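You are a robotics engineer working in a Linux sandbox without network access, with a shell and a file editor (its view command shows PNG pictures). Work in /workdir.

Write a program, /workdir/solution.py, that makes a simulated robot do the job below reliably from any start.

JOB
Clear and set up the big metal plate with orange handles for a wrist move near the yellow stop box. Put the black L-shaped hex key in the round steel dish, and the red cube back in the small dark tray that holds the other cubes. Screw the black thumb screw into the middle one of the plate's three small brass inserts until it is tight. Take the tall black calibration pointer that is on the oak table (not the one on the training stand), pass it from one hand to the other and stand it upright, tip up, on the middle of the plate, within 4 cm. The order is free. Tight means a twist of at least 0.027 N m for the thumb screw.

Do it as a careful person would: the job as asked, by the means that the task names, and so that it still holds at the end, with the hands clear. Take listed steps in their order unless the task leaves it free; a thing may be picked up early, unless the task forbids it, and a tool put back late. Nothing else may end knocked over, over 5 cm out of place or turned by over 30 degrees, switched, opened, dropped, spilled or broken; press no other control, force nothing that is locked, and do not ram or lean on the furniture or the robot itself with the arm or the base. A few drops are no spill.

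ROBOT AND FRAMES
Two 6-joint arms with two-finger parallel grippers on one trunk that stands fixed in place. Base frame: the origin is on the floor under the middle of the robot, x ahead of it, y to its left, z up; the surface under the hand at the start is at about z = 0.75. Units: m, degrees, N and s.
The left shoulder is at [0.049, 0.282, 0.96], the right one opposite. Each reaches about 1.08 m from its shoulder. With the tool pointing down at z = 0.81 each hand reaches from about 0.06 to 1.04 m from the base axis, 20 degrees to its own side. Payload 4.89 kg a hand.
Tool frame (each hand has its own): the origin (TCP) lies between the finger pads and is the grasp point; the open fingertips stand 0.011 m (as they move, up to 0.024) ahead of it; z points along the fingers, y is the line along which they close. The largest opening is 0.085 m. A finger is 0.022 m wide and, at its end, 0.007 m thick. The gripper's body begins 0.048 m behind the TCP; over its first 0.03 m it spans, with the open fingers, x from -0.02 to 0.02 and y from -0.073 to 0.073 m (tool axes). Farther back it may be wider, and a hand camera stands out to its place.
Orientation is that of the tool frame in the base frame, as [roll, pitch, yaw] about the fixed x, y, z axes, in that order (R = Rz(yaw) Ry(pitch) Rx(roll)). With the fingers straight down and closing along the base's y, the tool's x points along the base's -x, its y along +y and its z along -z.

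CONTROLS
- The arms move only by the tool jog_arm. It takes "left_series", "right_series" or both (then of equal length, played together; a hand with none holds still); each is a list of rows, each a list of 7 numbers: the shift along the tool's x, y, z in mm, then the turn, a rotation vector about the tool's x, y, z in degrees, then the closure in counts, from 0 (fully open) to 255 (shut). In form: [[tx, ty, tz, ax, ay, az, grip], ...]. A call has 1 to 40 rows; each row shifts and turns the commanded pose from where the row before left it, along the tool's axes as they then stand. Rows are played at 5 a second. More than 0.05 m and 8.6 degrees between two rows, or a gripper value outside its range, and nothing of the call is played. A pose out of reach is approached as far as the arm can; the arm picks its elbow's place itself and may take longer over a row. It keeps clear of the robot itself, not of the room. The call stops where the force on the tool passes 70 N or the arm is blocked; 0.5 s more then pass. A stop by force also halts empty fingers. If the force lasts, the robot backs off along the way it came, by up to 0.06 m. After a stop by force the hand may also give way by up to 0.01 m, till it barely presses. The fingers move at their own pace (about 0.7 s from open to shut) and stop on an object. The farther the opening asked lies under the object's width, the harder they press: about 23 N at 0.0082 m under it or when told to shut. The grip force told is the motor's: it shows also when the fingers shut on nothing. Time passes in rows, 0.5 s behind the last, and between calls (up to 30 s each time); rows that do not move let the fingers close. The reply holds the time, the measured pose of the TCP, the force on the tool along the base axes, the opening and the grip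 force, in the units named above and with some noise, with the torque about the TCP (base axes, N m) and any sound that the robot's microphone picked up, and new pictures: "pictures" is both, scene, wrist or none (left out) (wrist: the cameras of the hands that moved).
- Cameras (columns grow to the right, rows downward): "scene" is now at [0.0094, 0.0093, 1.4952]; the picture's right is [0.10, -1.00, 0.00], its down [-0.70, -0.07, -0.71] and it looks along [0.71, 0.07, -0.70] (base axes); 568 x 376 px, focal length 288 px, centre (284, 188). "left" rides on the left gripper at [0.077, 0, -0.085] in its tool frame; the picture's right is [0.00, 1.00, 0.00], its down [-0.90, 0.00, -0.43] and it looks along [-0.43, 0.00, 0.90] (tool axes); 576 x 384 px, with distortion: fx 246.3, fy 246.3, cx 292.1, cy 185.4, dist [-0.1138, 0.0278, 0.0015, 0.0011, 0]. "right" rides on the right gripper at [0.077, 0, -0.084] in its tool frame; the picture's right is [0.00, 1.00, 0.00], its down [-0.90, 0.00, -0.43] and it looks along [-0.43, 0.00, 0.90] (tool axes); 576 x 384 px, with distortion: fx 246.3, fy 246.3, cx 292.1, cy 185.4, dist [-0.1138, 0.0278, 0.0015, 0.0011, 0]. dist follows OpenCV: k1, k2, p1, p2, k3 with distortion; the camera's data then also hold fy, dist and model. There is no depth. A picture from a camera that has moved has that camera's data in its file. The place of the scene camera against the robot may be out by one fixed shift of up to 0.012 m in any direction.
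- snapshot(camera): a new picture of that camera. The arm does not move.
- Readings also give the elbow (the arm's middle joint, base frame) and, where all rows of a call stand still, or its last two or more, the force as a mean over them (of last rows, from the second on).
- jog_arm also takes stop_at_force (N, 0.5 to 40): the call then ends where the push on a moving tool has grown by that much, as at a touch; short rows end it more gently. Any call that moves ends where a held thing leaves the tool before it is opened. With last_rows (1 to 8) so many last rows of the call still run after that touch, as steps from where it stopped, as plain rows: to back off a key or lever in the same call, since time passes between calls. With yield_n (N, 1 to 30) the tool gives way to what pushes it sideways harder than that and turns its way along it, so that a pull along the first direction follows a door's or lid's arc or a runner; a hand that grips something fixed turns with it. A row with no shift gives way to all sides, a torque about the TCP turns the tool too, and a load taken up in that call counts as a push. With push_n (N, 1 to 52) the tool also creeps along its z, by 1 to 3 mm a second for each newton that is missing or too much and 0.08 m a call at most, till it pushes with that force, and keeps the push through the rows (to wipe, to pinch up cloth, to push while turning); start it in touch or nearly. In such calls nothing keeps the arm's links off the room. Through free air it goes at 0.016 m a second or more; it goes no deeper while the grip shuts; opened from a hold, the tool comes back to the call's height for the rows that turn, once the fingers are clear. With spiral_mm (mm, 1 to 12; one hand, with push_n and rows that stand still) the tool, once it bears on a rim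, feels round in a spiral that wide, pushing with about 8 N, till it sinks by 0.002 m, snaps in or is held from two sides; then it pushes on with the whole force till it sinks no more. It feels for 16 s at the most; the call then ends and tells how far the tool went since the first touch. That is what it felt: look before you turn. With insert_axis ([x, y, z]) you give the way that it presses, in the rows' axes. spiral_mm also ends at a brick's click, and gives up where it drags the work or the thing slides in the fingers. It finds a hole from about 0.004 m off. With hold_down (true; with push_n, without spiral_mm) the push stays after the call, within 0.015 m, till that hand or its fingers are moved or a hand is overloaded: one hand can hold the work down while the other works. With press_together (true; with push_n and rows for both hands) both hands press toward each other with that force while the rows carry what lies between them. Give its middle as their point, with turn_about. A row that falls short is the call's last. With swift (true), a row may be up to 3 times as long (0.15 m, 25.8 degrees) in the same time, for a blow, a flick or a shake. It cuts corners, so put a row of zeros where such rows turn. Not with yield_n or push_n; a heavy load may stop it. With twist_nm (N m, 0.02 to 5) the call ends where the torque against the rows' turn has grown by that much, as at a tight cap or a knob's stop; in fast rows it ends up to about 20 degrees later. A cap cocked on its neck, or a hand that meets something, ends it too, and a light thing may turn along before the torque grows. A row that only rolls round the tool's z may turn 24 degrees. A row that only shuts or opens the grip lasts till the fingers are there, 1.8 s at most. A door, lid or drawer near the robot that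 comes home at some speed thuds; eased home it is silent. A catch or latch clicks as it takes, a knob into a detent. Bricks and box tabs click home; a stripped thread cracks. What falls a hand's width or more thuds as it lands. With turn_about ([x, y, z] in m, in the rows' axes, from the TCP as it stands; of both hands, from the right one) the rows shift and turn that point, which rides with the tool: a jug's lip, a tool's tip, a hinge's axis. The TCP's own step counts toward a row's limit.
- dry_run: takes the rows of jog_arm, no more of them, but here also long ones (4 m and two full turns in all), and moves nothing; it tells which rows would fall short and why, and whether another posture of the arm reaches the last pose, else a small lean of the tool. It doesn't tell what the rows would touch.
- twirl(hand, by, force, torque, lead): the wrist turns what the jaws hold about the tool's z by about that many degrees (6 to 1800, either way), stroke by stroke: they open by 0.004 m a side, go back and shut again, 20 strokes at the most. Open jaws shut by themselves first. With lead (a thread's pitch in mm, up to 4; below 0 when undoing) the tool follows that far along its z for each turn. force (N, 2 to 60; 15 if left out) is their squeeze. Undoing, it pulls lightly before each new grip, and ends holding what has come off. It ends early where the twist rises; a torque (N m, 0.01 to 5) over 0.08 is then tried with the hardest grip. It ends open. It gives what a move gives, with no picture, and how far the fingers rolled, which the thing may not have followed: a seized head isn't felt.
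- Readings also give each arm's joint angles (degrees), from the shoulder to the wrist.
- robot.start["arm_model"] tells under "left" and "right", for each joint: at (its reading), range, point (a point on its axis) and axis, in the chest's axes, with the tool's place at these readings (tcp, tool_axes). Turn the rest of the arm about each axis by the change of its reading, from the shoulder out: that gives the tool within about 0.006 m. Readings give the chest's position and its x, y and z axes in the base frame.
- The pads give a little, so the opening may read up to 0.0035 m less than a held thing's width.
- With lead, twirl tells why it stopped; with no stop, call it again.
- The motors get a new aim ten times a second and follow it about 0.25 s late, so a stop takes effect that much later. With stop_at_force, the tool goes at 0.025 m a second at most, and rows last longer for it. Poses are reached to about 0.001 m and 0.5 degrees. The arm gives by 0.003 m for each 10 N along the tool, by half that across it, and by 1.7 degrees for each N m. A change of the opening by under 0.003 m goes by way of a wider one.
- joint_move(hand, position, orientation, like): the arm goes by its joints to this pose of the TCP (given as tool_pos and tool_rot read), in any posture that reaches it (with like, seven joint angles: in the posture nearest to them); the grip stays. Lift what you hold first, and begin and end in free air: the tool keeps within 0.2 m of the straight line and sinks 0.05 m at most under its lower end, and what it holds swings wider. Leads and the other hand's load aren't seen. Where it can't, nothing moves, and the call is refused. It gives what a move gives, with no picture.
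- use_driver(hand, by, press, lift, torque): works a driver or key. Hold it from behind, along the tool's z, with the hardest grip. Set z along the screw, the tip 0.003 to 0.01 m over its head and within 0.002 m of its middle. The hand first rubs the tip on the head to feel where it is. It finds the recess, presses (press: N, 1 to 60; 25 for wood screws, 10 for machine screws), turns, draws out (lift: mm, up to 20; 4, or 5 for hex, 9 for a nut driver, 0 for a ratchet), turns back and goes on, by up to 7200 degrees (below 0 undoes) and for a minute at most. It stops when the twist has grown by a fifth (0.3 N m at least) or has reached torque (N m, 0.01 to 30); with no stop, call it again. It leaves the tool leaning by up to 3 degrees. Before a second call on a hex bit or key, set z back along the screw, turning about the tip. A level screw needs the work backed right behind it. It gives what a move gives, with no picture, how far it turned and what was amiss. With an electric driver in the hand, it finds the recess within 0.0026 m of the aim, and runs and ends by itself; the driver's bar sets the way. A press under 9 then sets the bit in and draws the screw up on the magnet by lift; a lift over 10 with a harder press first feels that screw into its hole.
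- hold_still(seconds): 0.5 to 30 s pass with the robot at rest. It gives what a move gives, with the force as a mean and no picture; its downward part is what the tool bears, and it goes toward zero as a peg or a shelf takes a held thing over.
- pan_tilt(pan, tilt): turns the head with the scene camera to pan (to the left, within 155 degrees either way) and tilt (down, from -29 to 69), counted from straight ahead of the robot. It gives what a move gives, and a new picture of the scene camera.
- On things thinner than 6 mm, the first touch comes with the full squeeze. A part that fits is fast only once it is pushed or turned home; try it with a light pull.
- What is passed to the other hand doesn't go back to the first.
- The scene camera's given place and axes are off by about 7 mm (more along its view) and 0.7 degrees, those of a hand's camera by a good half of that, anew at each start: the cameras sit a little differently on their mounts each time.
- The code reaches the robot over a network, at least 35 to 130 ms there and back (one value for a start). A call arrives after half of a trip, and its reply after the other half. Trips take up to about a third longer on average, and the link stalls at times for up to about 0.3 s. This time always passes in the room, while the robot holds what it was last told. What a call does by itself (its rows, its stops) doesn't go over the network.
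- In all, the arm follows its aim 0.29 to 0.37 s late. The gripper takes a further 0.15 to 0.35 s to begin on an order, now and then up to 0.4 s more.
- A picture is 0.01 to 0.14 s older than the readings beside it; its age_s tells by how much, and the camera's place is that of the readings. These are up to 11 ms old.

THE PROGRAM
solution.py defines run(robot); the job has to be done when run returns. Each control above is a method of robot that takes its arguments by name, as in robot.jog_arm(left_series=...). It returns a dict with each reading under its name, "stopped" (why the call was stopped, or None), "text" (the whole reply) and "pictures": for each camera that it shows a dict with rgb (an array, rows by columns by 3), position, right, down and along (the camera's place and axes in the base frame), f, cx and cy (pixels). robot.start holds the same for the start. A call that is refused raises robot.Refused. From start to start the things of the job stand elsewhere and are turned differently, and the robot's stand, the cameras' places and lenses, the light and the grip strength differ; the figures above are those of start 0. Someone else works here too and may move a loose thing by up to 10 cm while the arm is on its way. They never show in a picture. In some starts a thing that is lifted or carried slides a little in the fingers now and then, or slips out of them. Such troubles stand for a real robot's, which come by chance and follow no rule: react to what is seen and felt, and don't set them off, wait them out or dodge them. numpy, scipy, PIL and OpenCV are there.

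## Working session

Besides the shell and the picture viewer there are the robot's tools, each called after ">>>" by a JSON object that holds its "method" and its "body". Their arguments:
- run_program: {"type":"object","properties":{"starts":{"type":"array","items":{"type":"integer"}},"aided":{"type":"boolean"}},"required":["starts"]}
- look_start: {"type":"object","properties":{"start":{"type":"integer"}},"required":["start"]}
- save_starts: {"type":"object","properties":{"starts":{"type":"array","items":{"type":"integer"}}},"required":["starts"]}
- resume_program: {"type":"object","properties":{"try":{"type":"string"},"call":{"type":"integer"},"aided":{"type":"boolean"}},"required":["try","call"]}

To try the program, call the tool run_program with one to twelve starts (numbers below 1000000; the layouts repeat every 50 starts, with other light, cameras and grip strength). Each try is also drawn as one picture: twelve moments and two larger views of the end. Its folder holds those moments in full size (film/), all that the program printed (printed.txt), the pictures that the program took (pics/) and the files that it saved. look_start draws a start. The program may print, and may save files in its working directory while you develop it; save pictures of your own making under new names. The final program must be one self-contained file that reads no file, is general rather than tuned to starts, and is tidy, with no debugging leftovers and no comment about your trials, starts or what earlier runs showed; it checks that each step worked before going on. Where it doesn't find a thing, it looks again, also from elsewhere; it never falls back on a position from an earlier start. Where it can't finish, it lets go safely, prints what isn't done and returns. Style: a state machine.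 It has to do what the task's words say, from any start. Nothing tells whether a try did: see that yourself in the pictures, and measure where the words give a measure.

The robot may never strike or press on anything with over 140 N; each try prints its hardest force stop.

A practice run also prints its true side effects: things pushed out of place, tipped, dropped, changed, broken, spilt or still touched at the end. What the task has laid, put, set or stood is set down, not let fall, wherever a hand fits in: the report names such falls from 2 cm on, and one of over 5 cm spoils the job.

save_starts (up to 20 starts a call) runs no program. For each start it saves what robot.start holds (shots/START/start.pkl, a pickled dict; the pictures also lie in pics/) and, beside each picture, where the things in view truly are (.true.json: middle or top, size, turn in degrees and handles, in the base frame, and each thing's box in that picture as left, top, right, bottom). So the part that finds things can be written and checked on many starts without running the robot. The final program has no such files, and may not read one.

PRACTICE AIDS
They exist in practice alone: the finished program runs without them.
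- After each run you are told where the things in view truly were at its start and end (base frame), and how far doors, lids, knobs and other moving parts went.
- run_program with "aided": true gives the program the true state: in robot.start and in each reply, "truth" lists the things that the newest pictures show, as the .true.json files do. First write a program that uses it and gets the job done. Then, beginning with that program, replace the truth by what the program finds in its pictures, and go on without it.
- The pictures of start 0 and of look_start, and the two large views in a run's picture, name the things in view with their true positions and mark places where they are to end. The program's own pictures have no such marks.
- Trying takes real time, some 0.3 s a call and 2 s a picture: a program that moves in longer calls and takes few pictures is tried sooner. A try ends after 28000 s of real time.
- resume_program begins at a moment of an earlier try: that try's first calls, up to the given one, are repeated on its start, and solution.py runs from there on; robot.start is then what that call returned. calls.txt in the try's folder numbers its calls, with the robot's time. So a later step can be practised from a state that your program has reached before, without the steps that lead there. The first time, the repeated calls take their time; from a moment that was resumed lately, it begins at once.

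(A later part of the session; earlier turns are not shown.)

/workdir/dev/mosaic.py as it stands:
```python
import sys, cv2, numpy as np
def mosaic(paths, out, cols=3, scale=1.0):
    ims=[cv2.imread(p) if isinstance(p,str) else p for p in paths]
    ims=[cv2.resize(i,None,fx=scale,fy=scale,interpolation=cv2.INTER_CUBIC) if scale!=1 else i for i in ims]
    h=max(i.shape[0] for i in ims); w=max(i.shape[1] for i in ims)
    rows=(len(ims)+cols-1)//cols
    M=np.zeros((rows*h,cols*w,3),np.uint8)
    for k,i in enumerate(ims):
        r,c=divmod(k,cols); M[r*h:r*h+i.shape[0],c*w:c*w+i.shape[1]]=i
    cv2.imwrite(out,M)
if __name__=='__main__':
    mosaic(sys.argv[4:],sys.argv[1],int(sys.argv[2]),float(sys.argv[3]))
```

View /workdir/dev/m.png

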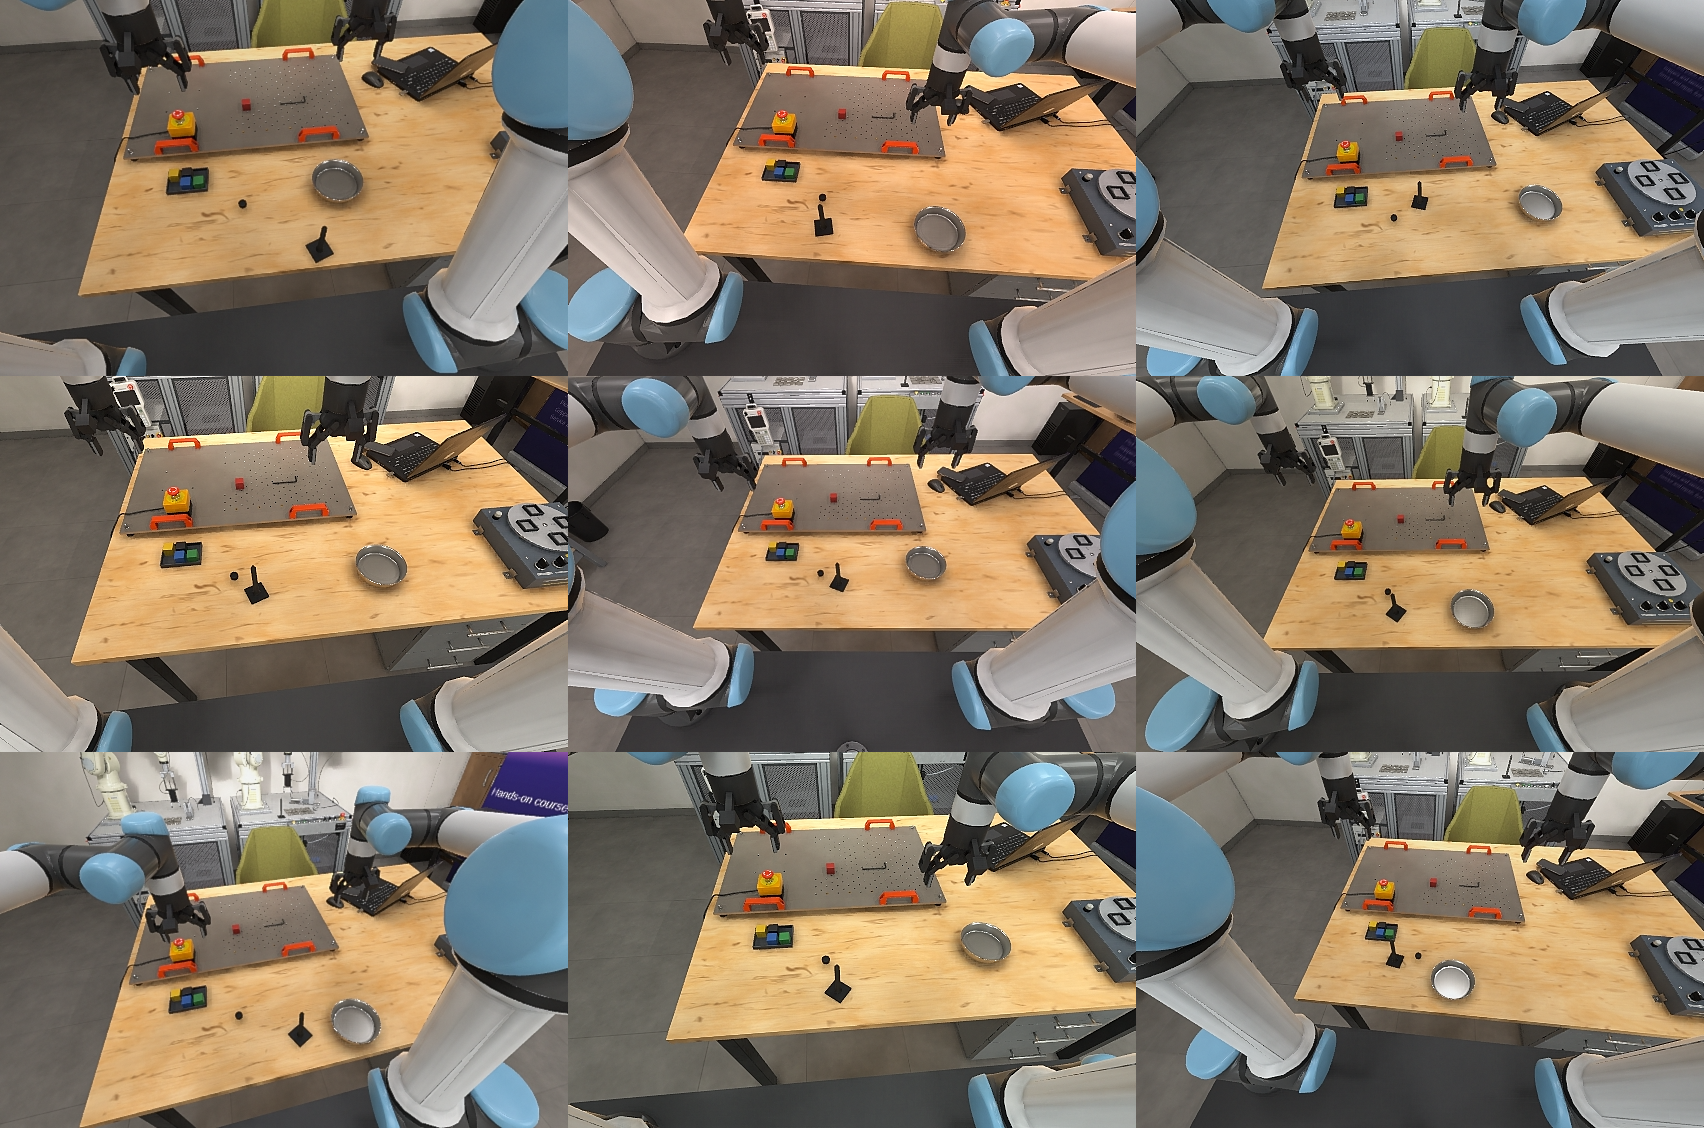

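```bash
cd /workdir; cat > dev/base.py <<'E'
import numpy as np, cv2, pickle
from scipy.spatial.transform import Rotation as Rot

def down(yaw=0.0, lean=0.0):
    return (Rot.from_euler('z', yaw, degrees=True) * Rot.from_euler('y', lean, degrees=True) * Rot.from_euler('xyz', [180, 0, 180], degrees=True)).as_matrix()

class X:
    def __init__(s, robot):
        s.r = robot; s.last = robot.start; s.grip = {'left': 0, 'right': 0}; s.log = []
    def pose(s, h):
        return np.array(s.last[h + '_tool_pos']), Rot.from_euler('xyz', s.last[h + '_tool_rot'], degrees=True).as_matrix()
    def rows(s, h, p, R, step=0.045, turn=8.0, grip=None):
        p0, R0 = s.pose(h)
        if R is None: R = R0
        rv = Rot.from_matrix(R0.T @ R).as_rotvec()
        n = max(1, int(np.ceil(np.linalg.norm(np.array(p) - p0) / step)), int(np.ceil(np.degrees(np.linalg.norm(rv)) / turn)))
        d = (np.array(p) - p0) / n; out = []
        if grip is not None: s.grip[h] = grip
        for i in range(n):
            Ri = R0 @ Rot.from_rotvec(rv * i / n).as_matrix()
            out.append([*(Ri.T @ d * 1000).tolist(), *np.degrees(rv / n).tolist(), s.grip[h]])
        return out
    def go(s, h, p, R=None, step=0.045, grip=None, **kw):
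        rows = s.rows(h, p, R, step, grip=grip)
        while rows:
            s.last = s.r.jog_arm(**{h + '_series': rows[:40]}, **kw); rows = rows[40:]
            if s.last['stopped']: print('STOP', s.last['stopped']); break
        return s.last
    def setgrip(s, h, g, n=1):
        s.grip[h] = g
        s.last = s.r.jog_arm(**{h + '_series': [[0, 0, 0, 0, 0, 0, g]] * n}); return s.last
    def snap(s, cam, tag=''):
        r = s.r.snapshot(camera=cam)
        s.log.append((tag, cam, r['pictures'][cam], {k: v for k, v in s.last.items() if k != 'pictures'}))
        return r
    def save(s):
        pickle.dump(s.log, open('log.pkl', 'wb'))
E
cat > dev/e1.py <<'E'
def run(robot):
    x = X(robot)
    r = x.go('left', [0.45, 0.07, 0.93], down(0)); print(r['text']); print(list(r))
    r = x.snap('left', 'screw_top'); print({k:v for k,v in r.items() if k!='pictures'})
    x.go('left', [0.45, 0.07, 0.82], down(0)); x.snap('left', 'screw_near')
    x.go('left', [0.45, 0.07, 0.90], down(0))
    x.go('left', [0.45, 0.13, 0.84], down(-90, -40)); x.snap('left', 'screw_side'); print(x.last['text'])
    x.go('left', [0.45, 0.13, 0.95], down(-90, 0))
    x.go('left', [0.56, 0.235, 0.93], down(0)); x.snap('left', 'tray')
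    x.go('left', [0.56, 0.235, 0.84], down(0)); x.snap('left', 'tray near')
    x.go('left', [0.56, 0.235, 0.98], down(0))
    x.go('left', [0.75, 0.0, 0.98], down(0)); x.snap('left', 'plate')
    x.go('left', [0.74, 0.0, 0.87], down(0)); x.snap('left', 'plate near')
    x.go('left', [0.74, 0.0, 0.83], down(0)); x.snap('left', 'plate nearer')
    x.go('left', [0.85, 0.04, 0.88], down(0)); x.snap('left', 'cube')
    x.go('left', [0.7, 0.3, 1.1], down(0))
    x.go('right', [0.87, -0.13, 0.87], down(0)); x.snap('right', 'key')
    x.go('right', [0.7, -0.13, 0.97], down(0))
    x.go('right', [0.51, -0.045, 0.93], down(0)); x.snap('right', 'dish')
    x.go('right', [0.38, -0.16, 0.96], down(0)); x.snap('right', 'pointer')
    x.go('right', [0.38, -0.30, 0.96], down(90,-30)); print(x.last['text'])
    x.go('right', [0.38, -0.26, 0.86], down(90,-50)); x.snap('right', 'pointer side'); print(x.last['text'])
    x.snap('scene')
    x.save()
E
cat dev/base.py dev/e1.py > solution.py
```

```text
(no output)
```

>>> {"method": "run_program", "body": {"starts": [0], "aided": true}}

```text
start 0: the program ran to its end; ended at 41 s after 33 calls; force stops 0; side effects: none; picture: runs/002_start0/film.png
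truly, at the start (base frame, m): hex key middle [0.87, -0.13, 0.784], turned -90.0 degrees; parts dish top [0.511, -0.045, 0.764], turned -87.0 degrees; red practice cube middle [0.85, 0.04, 0.797], turned -90.0 degrees; cube tray top [0.562, 0.235, 0.752], turned -90.0 degrees; calibration pointer middle [0.381, -0.161, 0.818], turned -130.0 degrees; fixture plate middle [0.907, 0.04, 0.785], turned -90.0 degrees; yellow box stop release knob middle [0.735, 0.247, 0.874], turned to -0.0 degrees (shut 0.0, open 40.0); yellow stop box middle [0.735, 0.254, 0.823], turned -90.0 degrees; black practice cube middle [0.581, 0.235, 0.768], turned -89.0 degrees; yellow practice cube middle [0.581, 0.273, 0.768], turned -91.0 degrees; blue practice cube middle [0.543, 0.235, 0.768], turned -90.0 degrees; green practice cube middle [0.543, 0.197, 0.768], turned -88.0 degrees; cube tray middle [0.562, 0.235, 0.758], turned -90.0 degrees; thumb screw middle [0.45, 0.07, 0.764], turned -90.0 degrees; steel parts dish middle [0.511, -0.045, 0.771], turned -87.0 degrees
truly, at the end (base frame, m): hex key middle [0.87, -0.13, 0.784], turned -90.0 degrees; parts dish top [0.511, -0.045, 0.764], turned -87.0 degrees; red practice cube middle [0.85, 0.04, 0.797], turned -90.0 degrees; cube tray top [0.562, 0.235, 0.752], turned -90.0 degrees; middle threaded brass insert middle [0.729, -0.023, 0.778], turned -90.0 degrees; calibration pointer middle [0.381, -0.161, 0.818], turned -130.0 degrees; fixture plate middle [0.907, 0.04, 0.785], turned -90.0 degrees; yellow box stop release knob middle [0.735, 0.247, 0.874], turned to -0.0 degrees (shut 0.0, open 40.0); steel parts dish middle [0.511, -0.045, 0.771], turned -87.0 degrees; yellow stop box middle [0.735, 0.254, 0.823],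 turned -90.0 degrees; thumb screw middle [0.45, 0.07, 0.764], turned -90.0 degrees; yellow practice cube middle [0.581, 0.273, 0.768], turned -91.0 degrees; black practice cube middle [0.581, 0.235, 0.768], turned -89.0 degrees; blue practice cube middle [0.543, 0.235, 0.768], turned -90.0 degrees; cube tray middle [0.562, 0.235, 0.758], turned -90.0 degrees; green practice cube middle [0.543, 0.197, 0.768], turned -88.0 degrees
truly, parts that move: yellow box stop release knob turns from 0 (shut) to 40 (open) degrees: -0 at the start, -0 to -0 on the way, -0 at the end
p box', 'centre': [0.735, 0.254, 0.823], 'size': [0.089, 0.072, 0.081], 'yaw': -90.0, 'tilt': 0, 'foot_top_z': [0.782, 0.863]}]}
t: 8.5
left_tool_pos: [0.449, 0.13, 0.8401]
left_tool_rot: [180.0, 40.0, 90.3]
left_force: [-1.2, -0.2, 0.3]
left_torque: [0.03, 0.0, 0.04]
left_gripper_width: 0.085
left_finger_force: 0.0
left_joint angles: [0.1, 14.4, 0.0, 137.8, 152.5, 50.0, -89.5]
left_elbow: [0.1654, 0.4143, 1.3715]
right_tool_pos: [0.6242, -0.2725, 1.0965]
right_tool_rot: [-180.0, 0.0, 180.0]
right_force: [-0.4, -0.1, 0.4]
right_torque: [-0.01, 0.01, -0.04]
right_gripper_width: 0.0851
right_finger_force: 0.0
right_joint angles: [1.4, 10.5, 0.0, 85.2, 95.8, 90.0, 1.4]
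right_elbow: [0.1376, -0.412, 1.3796]
left joints allow a turn about the tool's z of: [80.0, -260.0]
chest position: [0.0001, -0.0001, 0.96]
chest axes: [[1.0, 0.0, 0.0], [0.0, 1.0, 0.0], [0.0, 0.0, 1.0]]
head pan, tilt: [5.6, 44.7]
t: 39.4
left_tool_pos: [0.6978, 0.2996, 1.0981]
left_tool_rot: [-179.9, 0.3, -179.9]
left_force: [0.2, -0.6, -0.6]
left_torque: [0.01, -0.04, -0.03]
left_gripper_width: 0.085
left_finger_force: 0.1
left_joint angles: [-1.3, 19.6, 0.0, 73.4, 93.3, 89.9, -1.2]
left_elbow: [0.1985, 0.4137, 1.3605]
right_tool_pos: [0.3791, -0.3006, 0.9622]
right_tool_rot: [179.7, 29.9, -90.0]
right_force: [0.3, -0.6, -1.0]
right_torque: [-0.05, 0.0, 0.0]
right_gripper_width: 0.0851
right_finger_force: 0.0
right_joint angles: [-25.0, -23.0, 0.0, 136.3, 99.3, 63.3, -118.4]
right_elbow: [-0.0865, -0.3412, 1.3507]
right joints allow a turn about the tool's z of: [290.0, -50.0]
chest position: [0.0001, -0.0001, 0.96]
chest axes: [[1.0, 0.0, 0.0], [0.0, 1.0, 0.0], [0.0, 0.0, 1.0]]
head pan, tilt: [5.6, 44.7]
t: 40.7
left_tool_pos: [0.6977, 0.2998, 1.0984]
left_tool_rot: [-179.9, 0.3, -179.9]
left_force: [-0.8, -0.9, 0.4]
left_torque: [-0.02, -0.02, -0.02]
left_gripper_width: 0.085
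left_finger_force: 0.1
left_joint angles: [-1.3, 19.6, 0.0, 73.4, 93.3, 89.9, -1.2]
left_elbow: [0.1985, 0.4137, 1.3605]
right_tool_pos: [0.3817, -0.2611, 0.8605]
right_tool_rot: [-179.9, 49.9, -90.0]
right_force: [-0.3, -0.4, 0.1]
right_torque: [0.03, -0.01, 0.0]
right_gripper_width: 0.0851
right_finger_force: 0.0
right_joint angles: [-29.2, -3.0, 0.0, 147.3, 114.2, 48.1, -130.9]
right_elbow: [0.0464, -0.4048, 1.3816]
right joints allow a turn about the tool's z of: [300.0, -40.0]
chest position: [0.0001, -0.0, 0.96]
chest axes: [[1.0, 0.0, 0.0], [0.0, 1.0, -0.0001], [0.0, 0.0001, 1.0]]
head pan, tilt: [5.6, 44.7]
```

```bash
cd /workdir; ls runs/002_start0 runs/002_start0/pics; head -c 5000 runs/002_start0/printed.txt; cat runs/002_start0/calls.txt; python3 dev/mosaic.py dev/m.png 3 1 runs/002_start0/pics/*.png
```

```text
runs/002_start0:
calls.txt
film
film.png
log.pkl
pics
printed.txt
solution.py

runs/002_start0/pics:
000_left.json
000_left.png
000_right.json
000_right.png
000_scene.json
000_scene.png
002_left.json
002_left.png
004_left.json
004_left.png
008_left.json
008_left.png
012_left.json
012_left.png
014_left.json
014_left.png
018_left.json
018_left.png
020_left.json
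020_left.png
023_left.json
023_left.png
025_left.json
025_left.png
029_right.json
029_right.png
032_right.json
032_right.png
035_right.json
035_right.png
038_right.json
038_right.png
039_scene.json
039_scene.png
t: 2.3
left_tool_pos: [0.4499, 0.0685, 0.9328]
left_tool_rot: [180.0, 0.0, 180.0]
left_force: [0.1, -0.8, -0.5]
left_torque: [-0.03, -0.02, 0.02]
left_gripper_width: 0.085
left_finger_force: 0.1
left_joint angles: [27.2, 9.8, 0.0, 111.5, 121.4, 90.0, 27.2]
left_elbow: [0.1216, 0.3829, 1.3793]
right_tool_pos: [0.6242, -0.2726, 1.0964]
right_tool_rot: [-180.0, 0.0, 180.0]
right_force: [-0.6, 0.8, -0.7]
right_torque: [0.02, 0.01, 0.04]
right_gripper_width: 0.0851
right_finger_force: 0.1
right_joint angles: [1.4, 10.5, 0.0, 85.2, 95.8, 90.0, 1.4]
right_elbow: [0.1376, -0.412, 1.3796]
left joints allow a turn about the tool's z of: [200.0, -140.0]
chest position: [0.0001, -0.0001, 0.96]
chest axes: [[1.0, 0.0, 0.0], [0.0, 1.0, 0.0], [0.0, 0.0, 1.0]]
head pan, tilt: [5.6, 44.7]
['stopped', 'text', 't', 'left_tool_pos', 'left_tool_rot', 'left_force', 'left_torque', 'left_gripper_width', 'left_finger_force', 'left_joint angles', 'left_elbow', 'right_tool_pos', 'right_tool_rot', 'right_force', 'right_torque', 'right_gripper_width', 'right_finger_force', 'right_joint angles', 'right_elbow', "left joints allow a turn about the tool's z of", 'chest position', 'chest axes', 'head pan, tilt', 'truth', 'pictures']
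{'stopped': None, 'text': 'taken', 'taken': '', 'truth': [{'name': 'hex key', 'centre': [0.87, -0.13, 0.784], 'size': [0.095, 0.036, 0.005], 'yaw': -90.0, 'tilt': 0, 'foot_top_z': [0.782, 0.787], 'handles': [[0.855, -0.121, 0.784]]}, {'name': 'parts dish', 'top': [0.511, -0.045, 0.764], 'size': [0.094, 0.094], 'yaw': -87.0}, {'name': 'red practice cube', 'centre': [0.85, 0.04, 0.797], 'size': [0.03, 0.03, 0.03], 'yaw': -90.0, 'tilt': 0, 'foot_top_z': [0.782, 0.812]}, {'name': 'cube tray', 'top': [0.562, 0.235, 0.752], 'size': [0.116, 0.078], 'yaw': -90.0}, {'name': 'calibration pointer', 'centre': [0.381, -0.161, 0.818], 'size': [0.056, 0.056, 0.137], 'yaw': -130.0, 'tilt': 0, 'foot_top_z': [0.75, 0.887]}, {'name': 'fixture plate', 'centre': [0.907, 0.04, 0.785], 'size': [0.796, 0.498, 0.071], 'yaw': -90.0, 'tilt': 0, 'foot_top_z': [0.75, 0.821], 'handles': [[0.67, 0.269, 0.817], [0.67, -0.189, 0.817], [1.144, 0.269, 0.817]]}, {'name': 'thumb screw', 'centre': [0.45, 0.07, 0.764], 'size': [0.024, 0.024, 0.029], 'yaw': -90.0, 'tilt': 0, 'foot_top_z': [0.75, 0.779]}, {'name': 'steel parts dish', 'centre': [0.511, -0.045, 0.771], 'size': [0.15, 0.146, 0.042], 'yaw': -87.0, 'tilt': 0, 'foot_top_z': [0.75, 0.792]}, {'name': 'green practice cube', 'centre': [0.543, 0.197, 0.768], 'size': [0.03, 0.03, 0.03], 'yaw': -88.0, 'tilt': 0, 'foot_top_z': [0.753, 0.783]}, {'name': 'blue practice cube', 'centre': [0.543, 0.235, 0.768], 'size': [0.03, 0.03, 0.03], 'yaw': -90.0, 'tilt': 0, 'foot_top_z': [0.753, 0.783]}, {'name': 'black practice cube', 'centre': [0.581, 0.235, 0.768], 'size': [0.03, 0.03, 0.03], 'yaw': -89.0, 'tilt': 0, 'foot_top_z': [0.753, 0.783]}, {'name': 'cube tray', 'centre': [0.562, 0.235, 0.758], 'size': [0.122, 0.084, 0.016], 'yaw': -90.0, 'tilt': 0, 'foot_top_z':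 [0.75, 0.766]}, {'name': 'yellow practice cube', 'centre': [0.581, 0.273, 0.768], 'size': [0.03, 0.03, 0.03], 'yaw': -91.0, 'tilt': 0, 'foot_top_z': [0.753, 0.783]}, {'name': 'yellow box stop release knob', 'centre': [0.735, 0.247, 0.874], 'handles': [[0.735, 0.247, 0.874]], 'moves': 'turns', 'axis': [0.0, 0.0, -1.0], 'pivot': [0.735, 0.247, 0.85], 'now': -0.0, 'shut_open': [0.0, 40.0]}, {'name': 'yellow stop box', 'centre': [0.735, 0.254, 0.823], 'size': [0.089, 0.072, 0.081], 'yaw': -90.0, 'tilt': 0, 'foot_top_z': [0.782, 0.863]}]}
t: 8.5
left_tool_pos: [0.449, 0.13, 0.8401]
left_tool_rot: [180.0, 40.0, 90.3]
left_force: [-1.2, -0.2, 0.3]
left_torque: [0.03, 0.0, 0.04]
left_gripper_width: 0.085
left_finger_force: 0.0
left_joint angles: [0.1, 14.4, 0.0, 137.8, 152.5, 50.0, -89.5]
left_elbow: [0.1654, 0.4143, 1.3715]
right_tool_pos: [0.6242, -0.2725, 1.0965]
right_tool_rot: [-180.0, 0.0, 180.0]
right_force: [-0.4, -0.1, 0.4]
right_torque: [-0.01, 0.01, -0.04]
right_gripper_width: 0.0851
right_finger_force: 0.0
right_joint angles: [1.4, 10.5, 0.0, 85.2, 95.8, 90.0, 1.4]
right_elbow: [0.1376, -0.412, 1.3796]
left joints allow a turn about the tool's z of: [80.0, -260.0]
chest position: [0.0001, -0.0001, 0.96]
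chest axes: [[1.0, 0.0, 0.0], [0.0, 1.0, 0.0], [0.0, 0.0, 1.0]]
head pan, tilt: [5.6, 44.7]
t: 39.4
left_tool_pos: [0.6978, 0.2996, 1.0981]
left_tool_rot: [-179.9, 0.3, -179.9]
left_force: [0.2, -0.6, -0.6]
left_torque: [0.01, -0.04, -0.03]
left_gripper_width: 0.085
left_finger_force: 0.1
left_joint angles: [-1.3, 19.6, 0.0, 73.4, 93.3, 89.9, -1.2]
left_elbow: [0.1985, 0.4137, 1.3605]
right_tool_pos: [0.3791, -0.3006, 0.9622]
right_tool_rot: [179.7, 29.9, -90.0]
right_force: [0.3, -0.6, -1.0]
right_torque: [-0.05, 0.0, 0.0]
right_gripper_width: 0.0851
right_finger_force: 0.0
right_joint angles: [-25.0, -23.0, 0.0, 136.3, 99.3, 63.3, -118.4]
right_elbow: [-0.0865, -0.3412, 1.3507]
right joints allow a turn about the tool's z of: [290.0, -50.0]
1 2.3 s jog_arm
2 2.5 s snapshot
3 3.8 s jog_arm
4 3.9 s snapshot
5 5.1 s jog_arm
6 8.5 s jog_arm
7 8.6 s snapshot
8 10.5 s jog_arm
9 13.7 s jog_arm
10 13.8 s snapshot
11 15.0 s jog_arm
12 15.1 s snapshot
13 16.7 s jog_arm
14 19.7 s jog_arm
15 19.8 s snapshot
16 21.3 s jog_arm
17 21.4 s snapshot
18 23.6 s jog_arm
19 23.7 s snapshot
20 25.1 s jog_arm
21 25.2 s snapshot
22 27.9 s jog_arm
23 30.4 s jog_arm
24 30.6 s snapshot
25 32.6 s jog_arm
26 34.4 s jog_arm
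27 34.5 s snapshot
28 36.1 s jog_arm
29 36.2 s snapshot
30 39.4 s jog_arm
31 40.7 s jog_arm
32 40.8 s snapshot
33 41.0 s snapshot
```

View /workdir/dev/m.png

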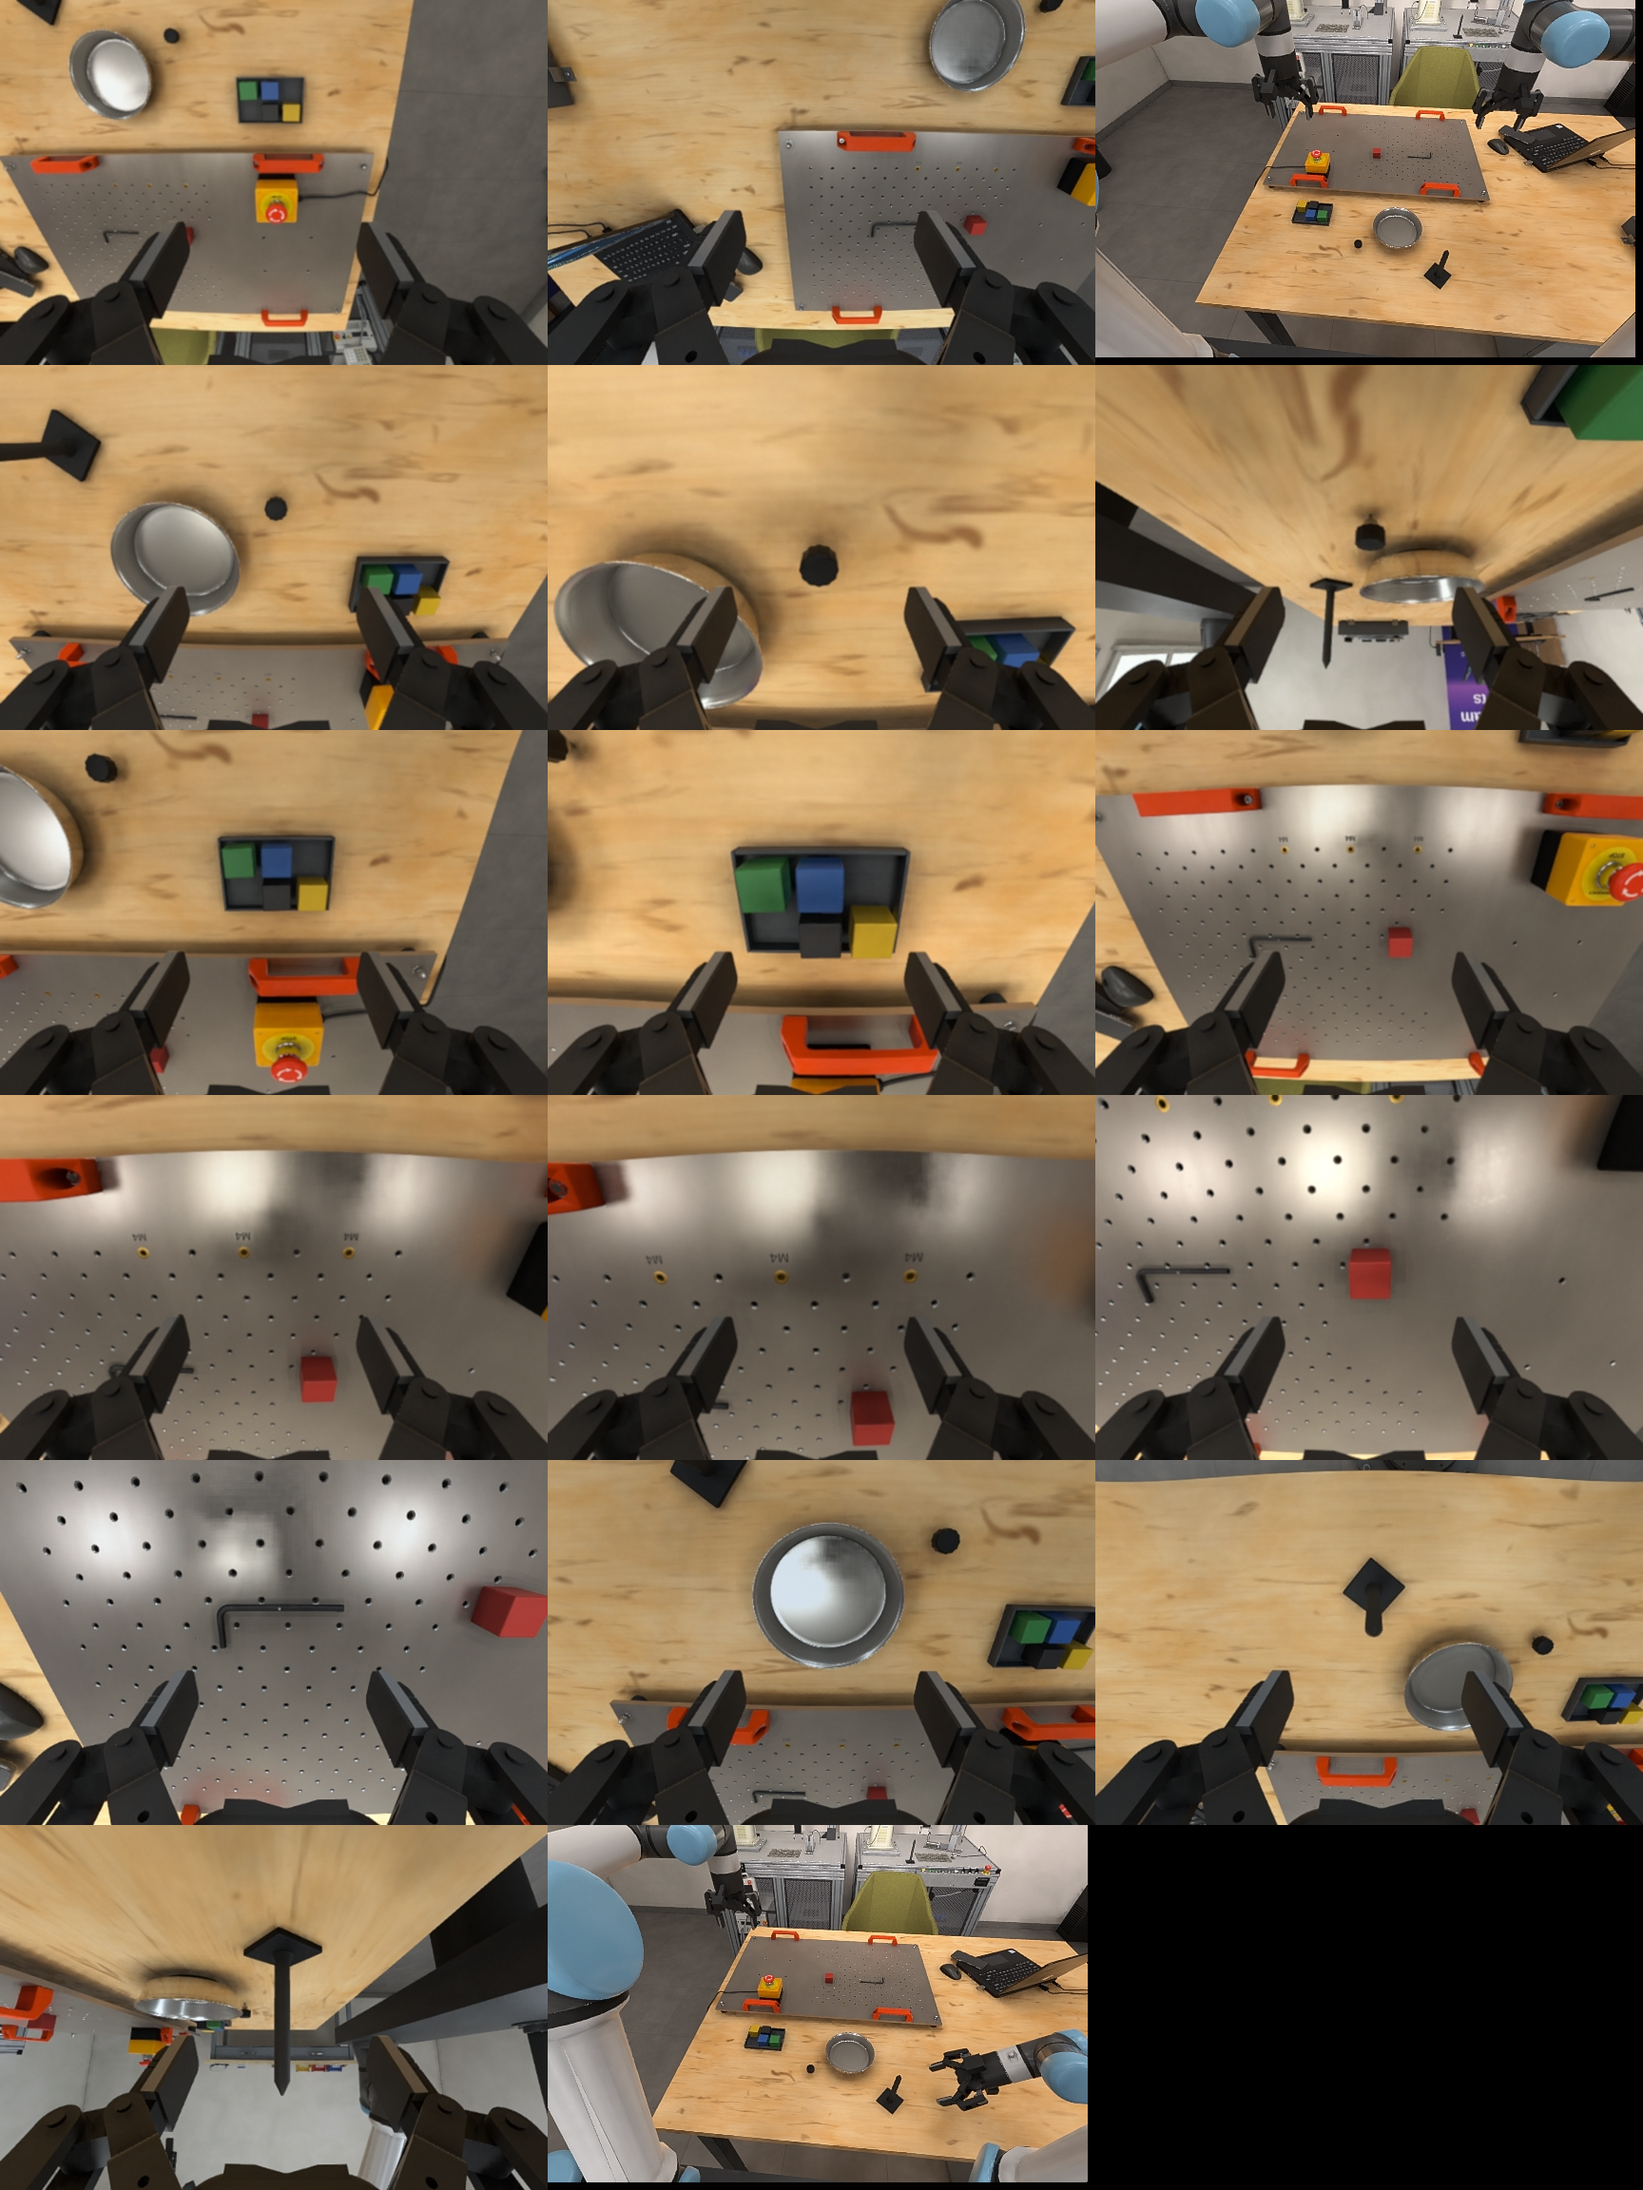

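```bash
cd /workdir; cat > dev/crop.py <<'E'
import cv2,sys,numpy as np
def crop(p,x,y,w,h,s):
    im=cv2.imread(p) if isinstance(p,str) else p
    return cv2.resize(im[y:y+h,x:x+w],None,fx=s,fy=s,interpolation=cv2.INTER_CUBIC)
E
cd dev; python3 -c "
from crop import *; from mosaic import *
d='../runs/002_start0/pics/'
g=lambda im:(255*(im/255.)**0.6).astype('uint8')
mosaic([g(crop(d+'008_left.png',250,135,80,80,7)),g(crop(d+'004_left.png',245,170,80,80,7)),crop(d+'023_left.png',205,150,80,80,7),g(crop(d+'038_right.png',200,100,187,187,3)),g(crop(d+'014_left.png',190,100,187,187,3)),crop(d+'029_right.png',200,100,187,187,3)],'m.png',3)"
```

```text
(no output)
```

View /workdir/dev/m.png

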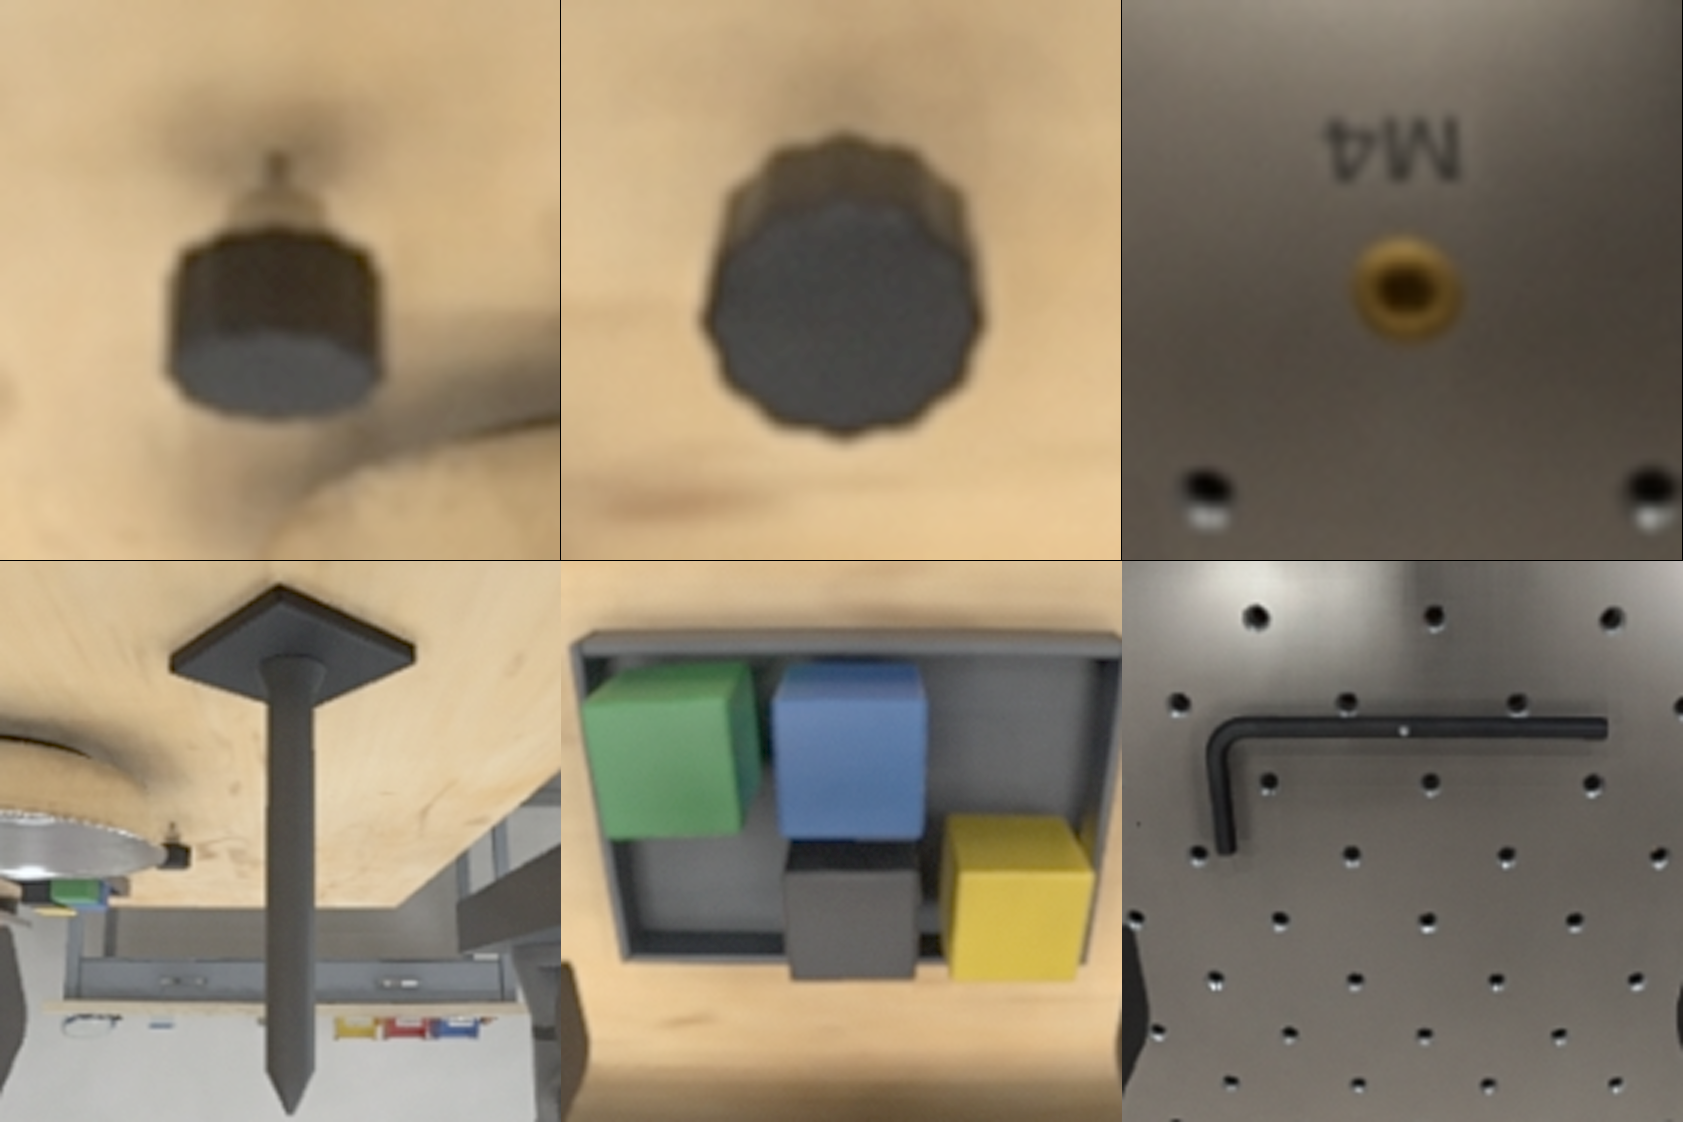

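```bash
cd /workdir; cat > dev/base.py <<'E'
import numpy as np, cv2, pickle
from scipy.spatial.transform import Rotation as Rot

def down(yaw=0.0, lean=0.0, roll=0.0):
    return (Rot.from_euler('z', yaw, degrees=True) * Rot.from_euler('y', -lean, degrees=True) * Rot.from_euler('xyz', [180, 0, 180+roll], degrees=True)).as_matrix()

class X:
    def __init__(s, robot):
        s.r = robot; s.last = robot.start; s.grip = {'left': 0, 'right': 0}; s.log = []
        s.cmd = {h: s.pose(h) for h in s.grip}
    def pose(s, h):
        return np.array(s.last[h + '_tool_pos']), Rot.from_euler('xyz', s.last[h + '_tool_rot'], degrees=True).as_matrix()
    def rows(s, h, p, R, step=0.045, turn=8.0, grip=None):
        p0, R0 = s.cmd[h]
        if R is None: R = R0
        rv = Rot.from_matrix(R0.T @ R).as_rotvec()
        n = max(1, int(np.ceil(np.linalg.norm(np.array(p) - p0) / step)), int(np.ceil(np.degrees(np.linalg.norm(rv)) / turn)))
        d = (np.array(p) - p0) / n; out = []
        if grip is not None: s.grip[h] = grip
        for i in range(n):
            Ri = R0 @ Rot.from_rotvec(rv * i / n).as_matrix()
            out.append([*(Ri.T @ d * 1000).tolist(), *np.degrees(rv / n).tolist(), s.grip[h]])
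        s.cmd[h] = (np.array(p, float), R)
        return out
    def go(s, h, p, R=None, step=0.045, grip=None, rest=0, **kw):
        rows = s.rows(h, p, R, step, grip=grip) + [[0]*6+[s.grip[h]]]*rest
        while rows:
            s.last = s.r.jog_arm(**{h + '_series': rows[:40]}, **kw); rows = rows[40:]
            if s.last['stopped']:
                print('STOP', s.last['stopped']); s.cmd[h] = s.pose(h); break
        return s.last
    def setgrip(s, h, g, n=1, **kw):
        s.grip[h] = g
        s.last = s.r.jog_arm(**{h + '_series': [[0, 0, 0, 0, 0, 0, g]] * n}, **kw); return s.last
    def wait(s, t=0.5):
        s.last = s.r.hold_still(seconds=t)
    def show(s, h, tag=''):
        l = s.last; p, R = s.pose(h)
        print(tag, 't', l['t'], l[h+'_tool_pos'], l[h+'_tool_rot'], 'err', ((p - s.cmd[h][0]) * 1000).round(1), np.degrees(Rot.from_matrix(R @ s.cmd[h][1].T).as_rotvec()).round(2), 'F', l[h+'_force'], 'T', l[h+'_torque'], 'w', l[h+'_gripper_width'], l[h+'_finger_force'],
              {k: v for k, v in l.items() if not k.startswith(('left', 'right', 'chest', 'head')) and k not in ('t', 'text', 'truth', 'pictures', 'arm_model') and v is not None})
    def snap(s, cam, tag=''):
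        r = s.r.snapshot(camera=cam)
        s.log.append((tag, cam, r['pictures'][cam], {k: v for k, v in s.last.items() if k != 'pictures'}))
        return r
    def save(s):
        pickle.dump(s.log, open('log.pkl', 'wb'))
E
cat > dev/e2.py <<'E'
def run(robot):
    x = X(robot); h='left'
    x.go(h, [0.45, 0.25, 0.93], down(0)); x.show(h,'a')
    x.wait(); x.show(h,'a+'); x.wait(); x.show(h,'a++')
    x.go(h, [0.75, 0.1, 0.93], down(0)); x.show(h,'b')
    x.go(h, [0.40, 0.25, 0.85], down(0), rest=2); x.show(h,'c')
    x.wait(); x.show(h,'c+')
    for g in [0, 100, 160, 200, 255]:
        x.setgrip(h, g); x.show(h, f'grip {g}')
        x.go(h, [0.40, 0.25, 0.785], down(0), rest=1); x.show(h,'above')
        x.go(h, [0.40, 0.25, 0.75], down(0), step=0.002, stop_at_force=3); x.show(h,'touch')
        x.wait(); x.show(h,'touch+')
        x.go(h, [0.40, 0.25, 0.80], down(0), rest=2); x.show(h,'up')
        if g in (160,255): x.snap(h)
    x.go(h, [0.45, 0.12, 1.1], down(-90, 60), rest=2); x.show(h,'side')
    x.go('right', [0.45, -0.06, 1.05], down(90, 60), rest=2); x.show('right','side')
    x.snap('scene'); x.snap('right'); x.snap('left')
    x.go(h, [0.45, 0.12, 1.1], down(-90, 60, 90), rest=2); x.show(h,'side')
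    x.snap('scene'); x.snap('right')
    for d in range(1,8):
        x.go('right', [0.45, -0.06+0.025*d, 1.05], rest=1); x.show('right','near')
        if x.last['stopped'] or d==4: break
    print(robot.dry_run(right_series=x.rows('right',[0.45,0.2,1.1],None,step=0.01))['text'])
    x.save()
E
cat dev/base.py dev/e2.py > solution.py
```

```text
(no output)
```

>>> {"method": "run_program", "body": {"starts": [0]}}

```text
start 0: the program ran to its end; ended at 66 s after 46 calls; force stops 0; side effects: none; picture: runs/003_start0/film.png
truly, at the start (base frame, m): hex key middle [0.87, -0.13, 0.784], turned -90.0 degrees; parts dish top [0.511, -0.045, 0.764], turned -87.0 degrees; red practice cube middle [0.85, 0.04, 0.797], turned -90.0 degrees; cube tray top [0.562, 0.235, 0.752], turned -90.0 degrees; calibration pointer middle [0.381, -0.161, 0.818], turned -130.0 degrees; fixture plate middle [0.907, 0.04, 0.785], turned -90.0 degrees; yellow box stop release knob middle [0.735, 0.247, 0.874], turned to -0.0 degrees (shut 0.0, open 40.0); yellow stop box middle [0.735, 0.254, 0.823], turned -90.0 degrees; black practice cube middle [0.581, 0.235, 0.768], turned -89.0 degrees; yellow practice cube middle [0.581, 0.273, 0.768], turned -91.0 degrees; blue practice cube middle [0.543, 0.235, 0.768], turned -90.0 degrees; green practice cube middle [0.543, 0.197, 0.768], turned -88.0 degrees; cube tray middle [0.562, 0.235, 0.758], turned -90.0 degrees; thumb screw middle [0.45, 0.07, 0.764], turned -90.0 degrees; steel parts dish middle [0.511, -0.045, 0.771], turned -87.0 degrees
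truly, at the end (base frame, m): hex key middle [0.87, -0.13, 0.784], turned -90.0 degrees; parts dish top [0.511, -0.045, 0.764], turned -87.0 degrees; red practice cube middle [0.85, 0.04, 0.797], turned -90.0 degrees; cube tray top [0.562, 0.235, 0.752], turned -90.0 degrees; calibration pointer middle [0.381, -0.161, 0.818], turned -130.0 degrees; fixture plate middle [0.907, 0.04, 0.785], turned -90.0 degrees; thumb screw middle [0.45, 0.07, 0.764], turned -90.0 degrees; steel parts dish middle [0.511, -0.045, 0.771], turned -87.0 degrees; green practice cube middle [0.543, 0.197, 0.768], turned -88.0 degrees; blue practice cube middle [0.543, 0.235, 0.768], turned -90.0 degrees; black practice cube middle [0.581, 0.235, 0.768], turned -89.0 degrees; cube tray middle [0.562, 0.235, 0.758], turned -90.0 degrees; yellow box stop release knob middle [0.735, 0.247, 0.874], turned to -0.0 degrees (shut 0.0, open 40.0); yellow practice cube middle [0.581, 0.273, 0.768], turned -91.0 degrees; yellow box stop button middle [0.735, 0.247, 0.862], slid to -0.0 (shut 0.0, open 0.005); yellow stop box middle [0.735, 0.254, 0.823], turned -90.0 degrees
truly, parts that move: yellow box stop release knob turns from 0 (shut) to 40 (open) degrees: -0 at the start, -0 to -0 on the way, -0 at the end; yellow box stop button slides from 0 (shut) to 5 (open) mm: -0 at the start, -0 to -0 on the way, -0 at the end
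-0.04, 0.01] w 0.0183 0.1 {}
up t 41.7 [0.3991, 0.2504, 0.8003] [180.0, 0.0, 180.0] err [-0.9  0.4  0.3] [0. 0. 0.] F [-0.3, 0.7, 0.2] T [-0.01, 0.04, 0.01] w 0.0183 0.0 {}
grip 255 t 43.0 [0.3992, 0.2504, 0.8003] [180.0, 0.0, 180.0] err [-0.8  0.4  0.3] [0. 0. 0.] F [-0.8, -1.0, 0.5] T [0.02, 0.03, 0.01] w 0.0001 16.5 {}
above t 44.2 [0.3992, 0.2502, 0.7849] [180.0, 0.0, 180.0] err [-0.8  0.2 -0.1] [0. 0. 0.] F [0.7, 0.2, -0.3] T [0.01, 0.03, 0.0] w 0.0001 16.6 {}
STOP stopped in row 8 (left hand): the force on the tool changed by as much as was asked; the commanded pose now lies on the row's line, as far along as the tool got
touch t 46.4 [0.4001, 0.2511, 0.7738] [180.0, 0.0, 180.0] err [0. 0. 0.] [0. 0. 0.] F [-1.1, 0.1, 1.6] T [0.01, -0.01, 0.01] w 0.0001 17.1 {'stopped': "stopped in row 8 (left hand): the force on the tool changed by as much as was asked; the commanded pose now lies on the row's line, as far along as the tool got", 'stopped in row 8 (left hand)': "the force on the tool changed by as much as was asked; the commanded pose now lies on the row's line, as far along as the tool got"}
touch+ t 47.5 [0.4, 0.2512, 0.7738] [180.0, 0.0, 180.0] err [-0.1  0.1  0. ] [0. 0. 0.] F [0.4, -0.2, 0.5] T [-0.01, 0.01, -0.01] w 0.0001 16.3 {}
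up t 48.9 [0.3988, 0.2494, 0.8] [180.0, 0.0, 180.0] err [-1.2 -0.6  0. ] [0. 0. 0.] F [0.5, -0.6, 0.1] T [0.05, 0.01, 0.0] w 0.0001 16.3 {}
side t 52.9 [0.4509, 0.1205, 1.1007] [179.6, 60.2, 89.6] err [0.9 0.5 0.7] [-0.2  -0.2  -0.05] F [0.3, 0.2, 0.7] T [0.01, -0.03, 0.0] w 0.0001 16.5 {}
side t 56.9 [0.4507, -0.0592, 1.0505] [-179.9, 60.0, -89.9] err [0.7 0.8 0.5] [ 0.   -0.05  0.01] F [-1.3, -0.5, -0.2] T [0.02, 0.0, 0.0] w 0.0851 0.0 {}
side t 60.8 [0.45, 0.1197, 1.1001] [-120.0, 0.0, -179.9] err [ 0.  -0.3  0.1] [-0.   0.   0.1] F [0.1, -0.2, -0.2] T [0.01, -0.01, 0.02] w 0.0001 16.4 {}
near t 62.2 [0.4495, -0.0346, 1.0506] [-180.0, 59.9, -90.0] err [-0.5  0.4  0.6] [-0.1 -0.   0. ] F [-0.5, -0.4, -0.4] T [0.01, -0.01, 0.02] w 0.0851 0.0 {}
near t 63.4 [0.4507, -0.0105, 1.051] [-180.0, 59.9, -90.0] err [ 0.7 -0.5  1. ] [-0.1 -0.   0. ] F [-0.4, 0.0, -1.3] T [0.02, 0.0, 0.02] w 0.0851 0.1 {}
near t 64.5 [0.4485, 0.0149, 1.0509] [180.0, 60.0, -90.0] err [-1.5 -0.1  0.9] [-0.  0.  0.] F [0.9, -0.4, -0.1] T [-0.01, 0.02, 0.01] w 0.0851 0.0 {}
near t 65.7 [0.4493, 0.0398, 1.0515] [180.0, 59.9, -90.0] err [-0.7 -0.2  1.5] [-0.1 -0.   0. ] F [-0.4, 0.0, -0.3] T [-0.02, 0.01, 0.02] w 0.0851 0.0 {}
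every row is in reach
```

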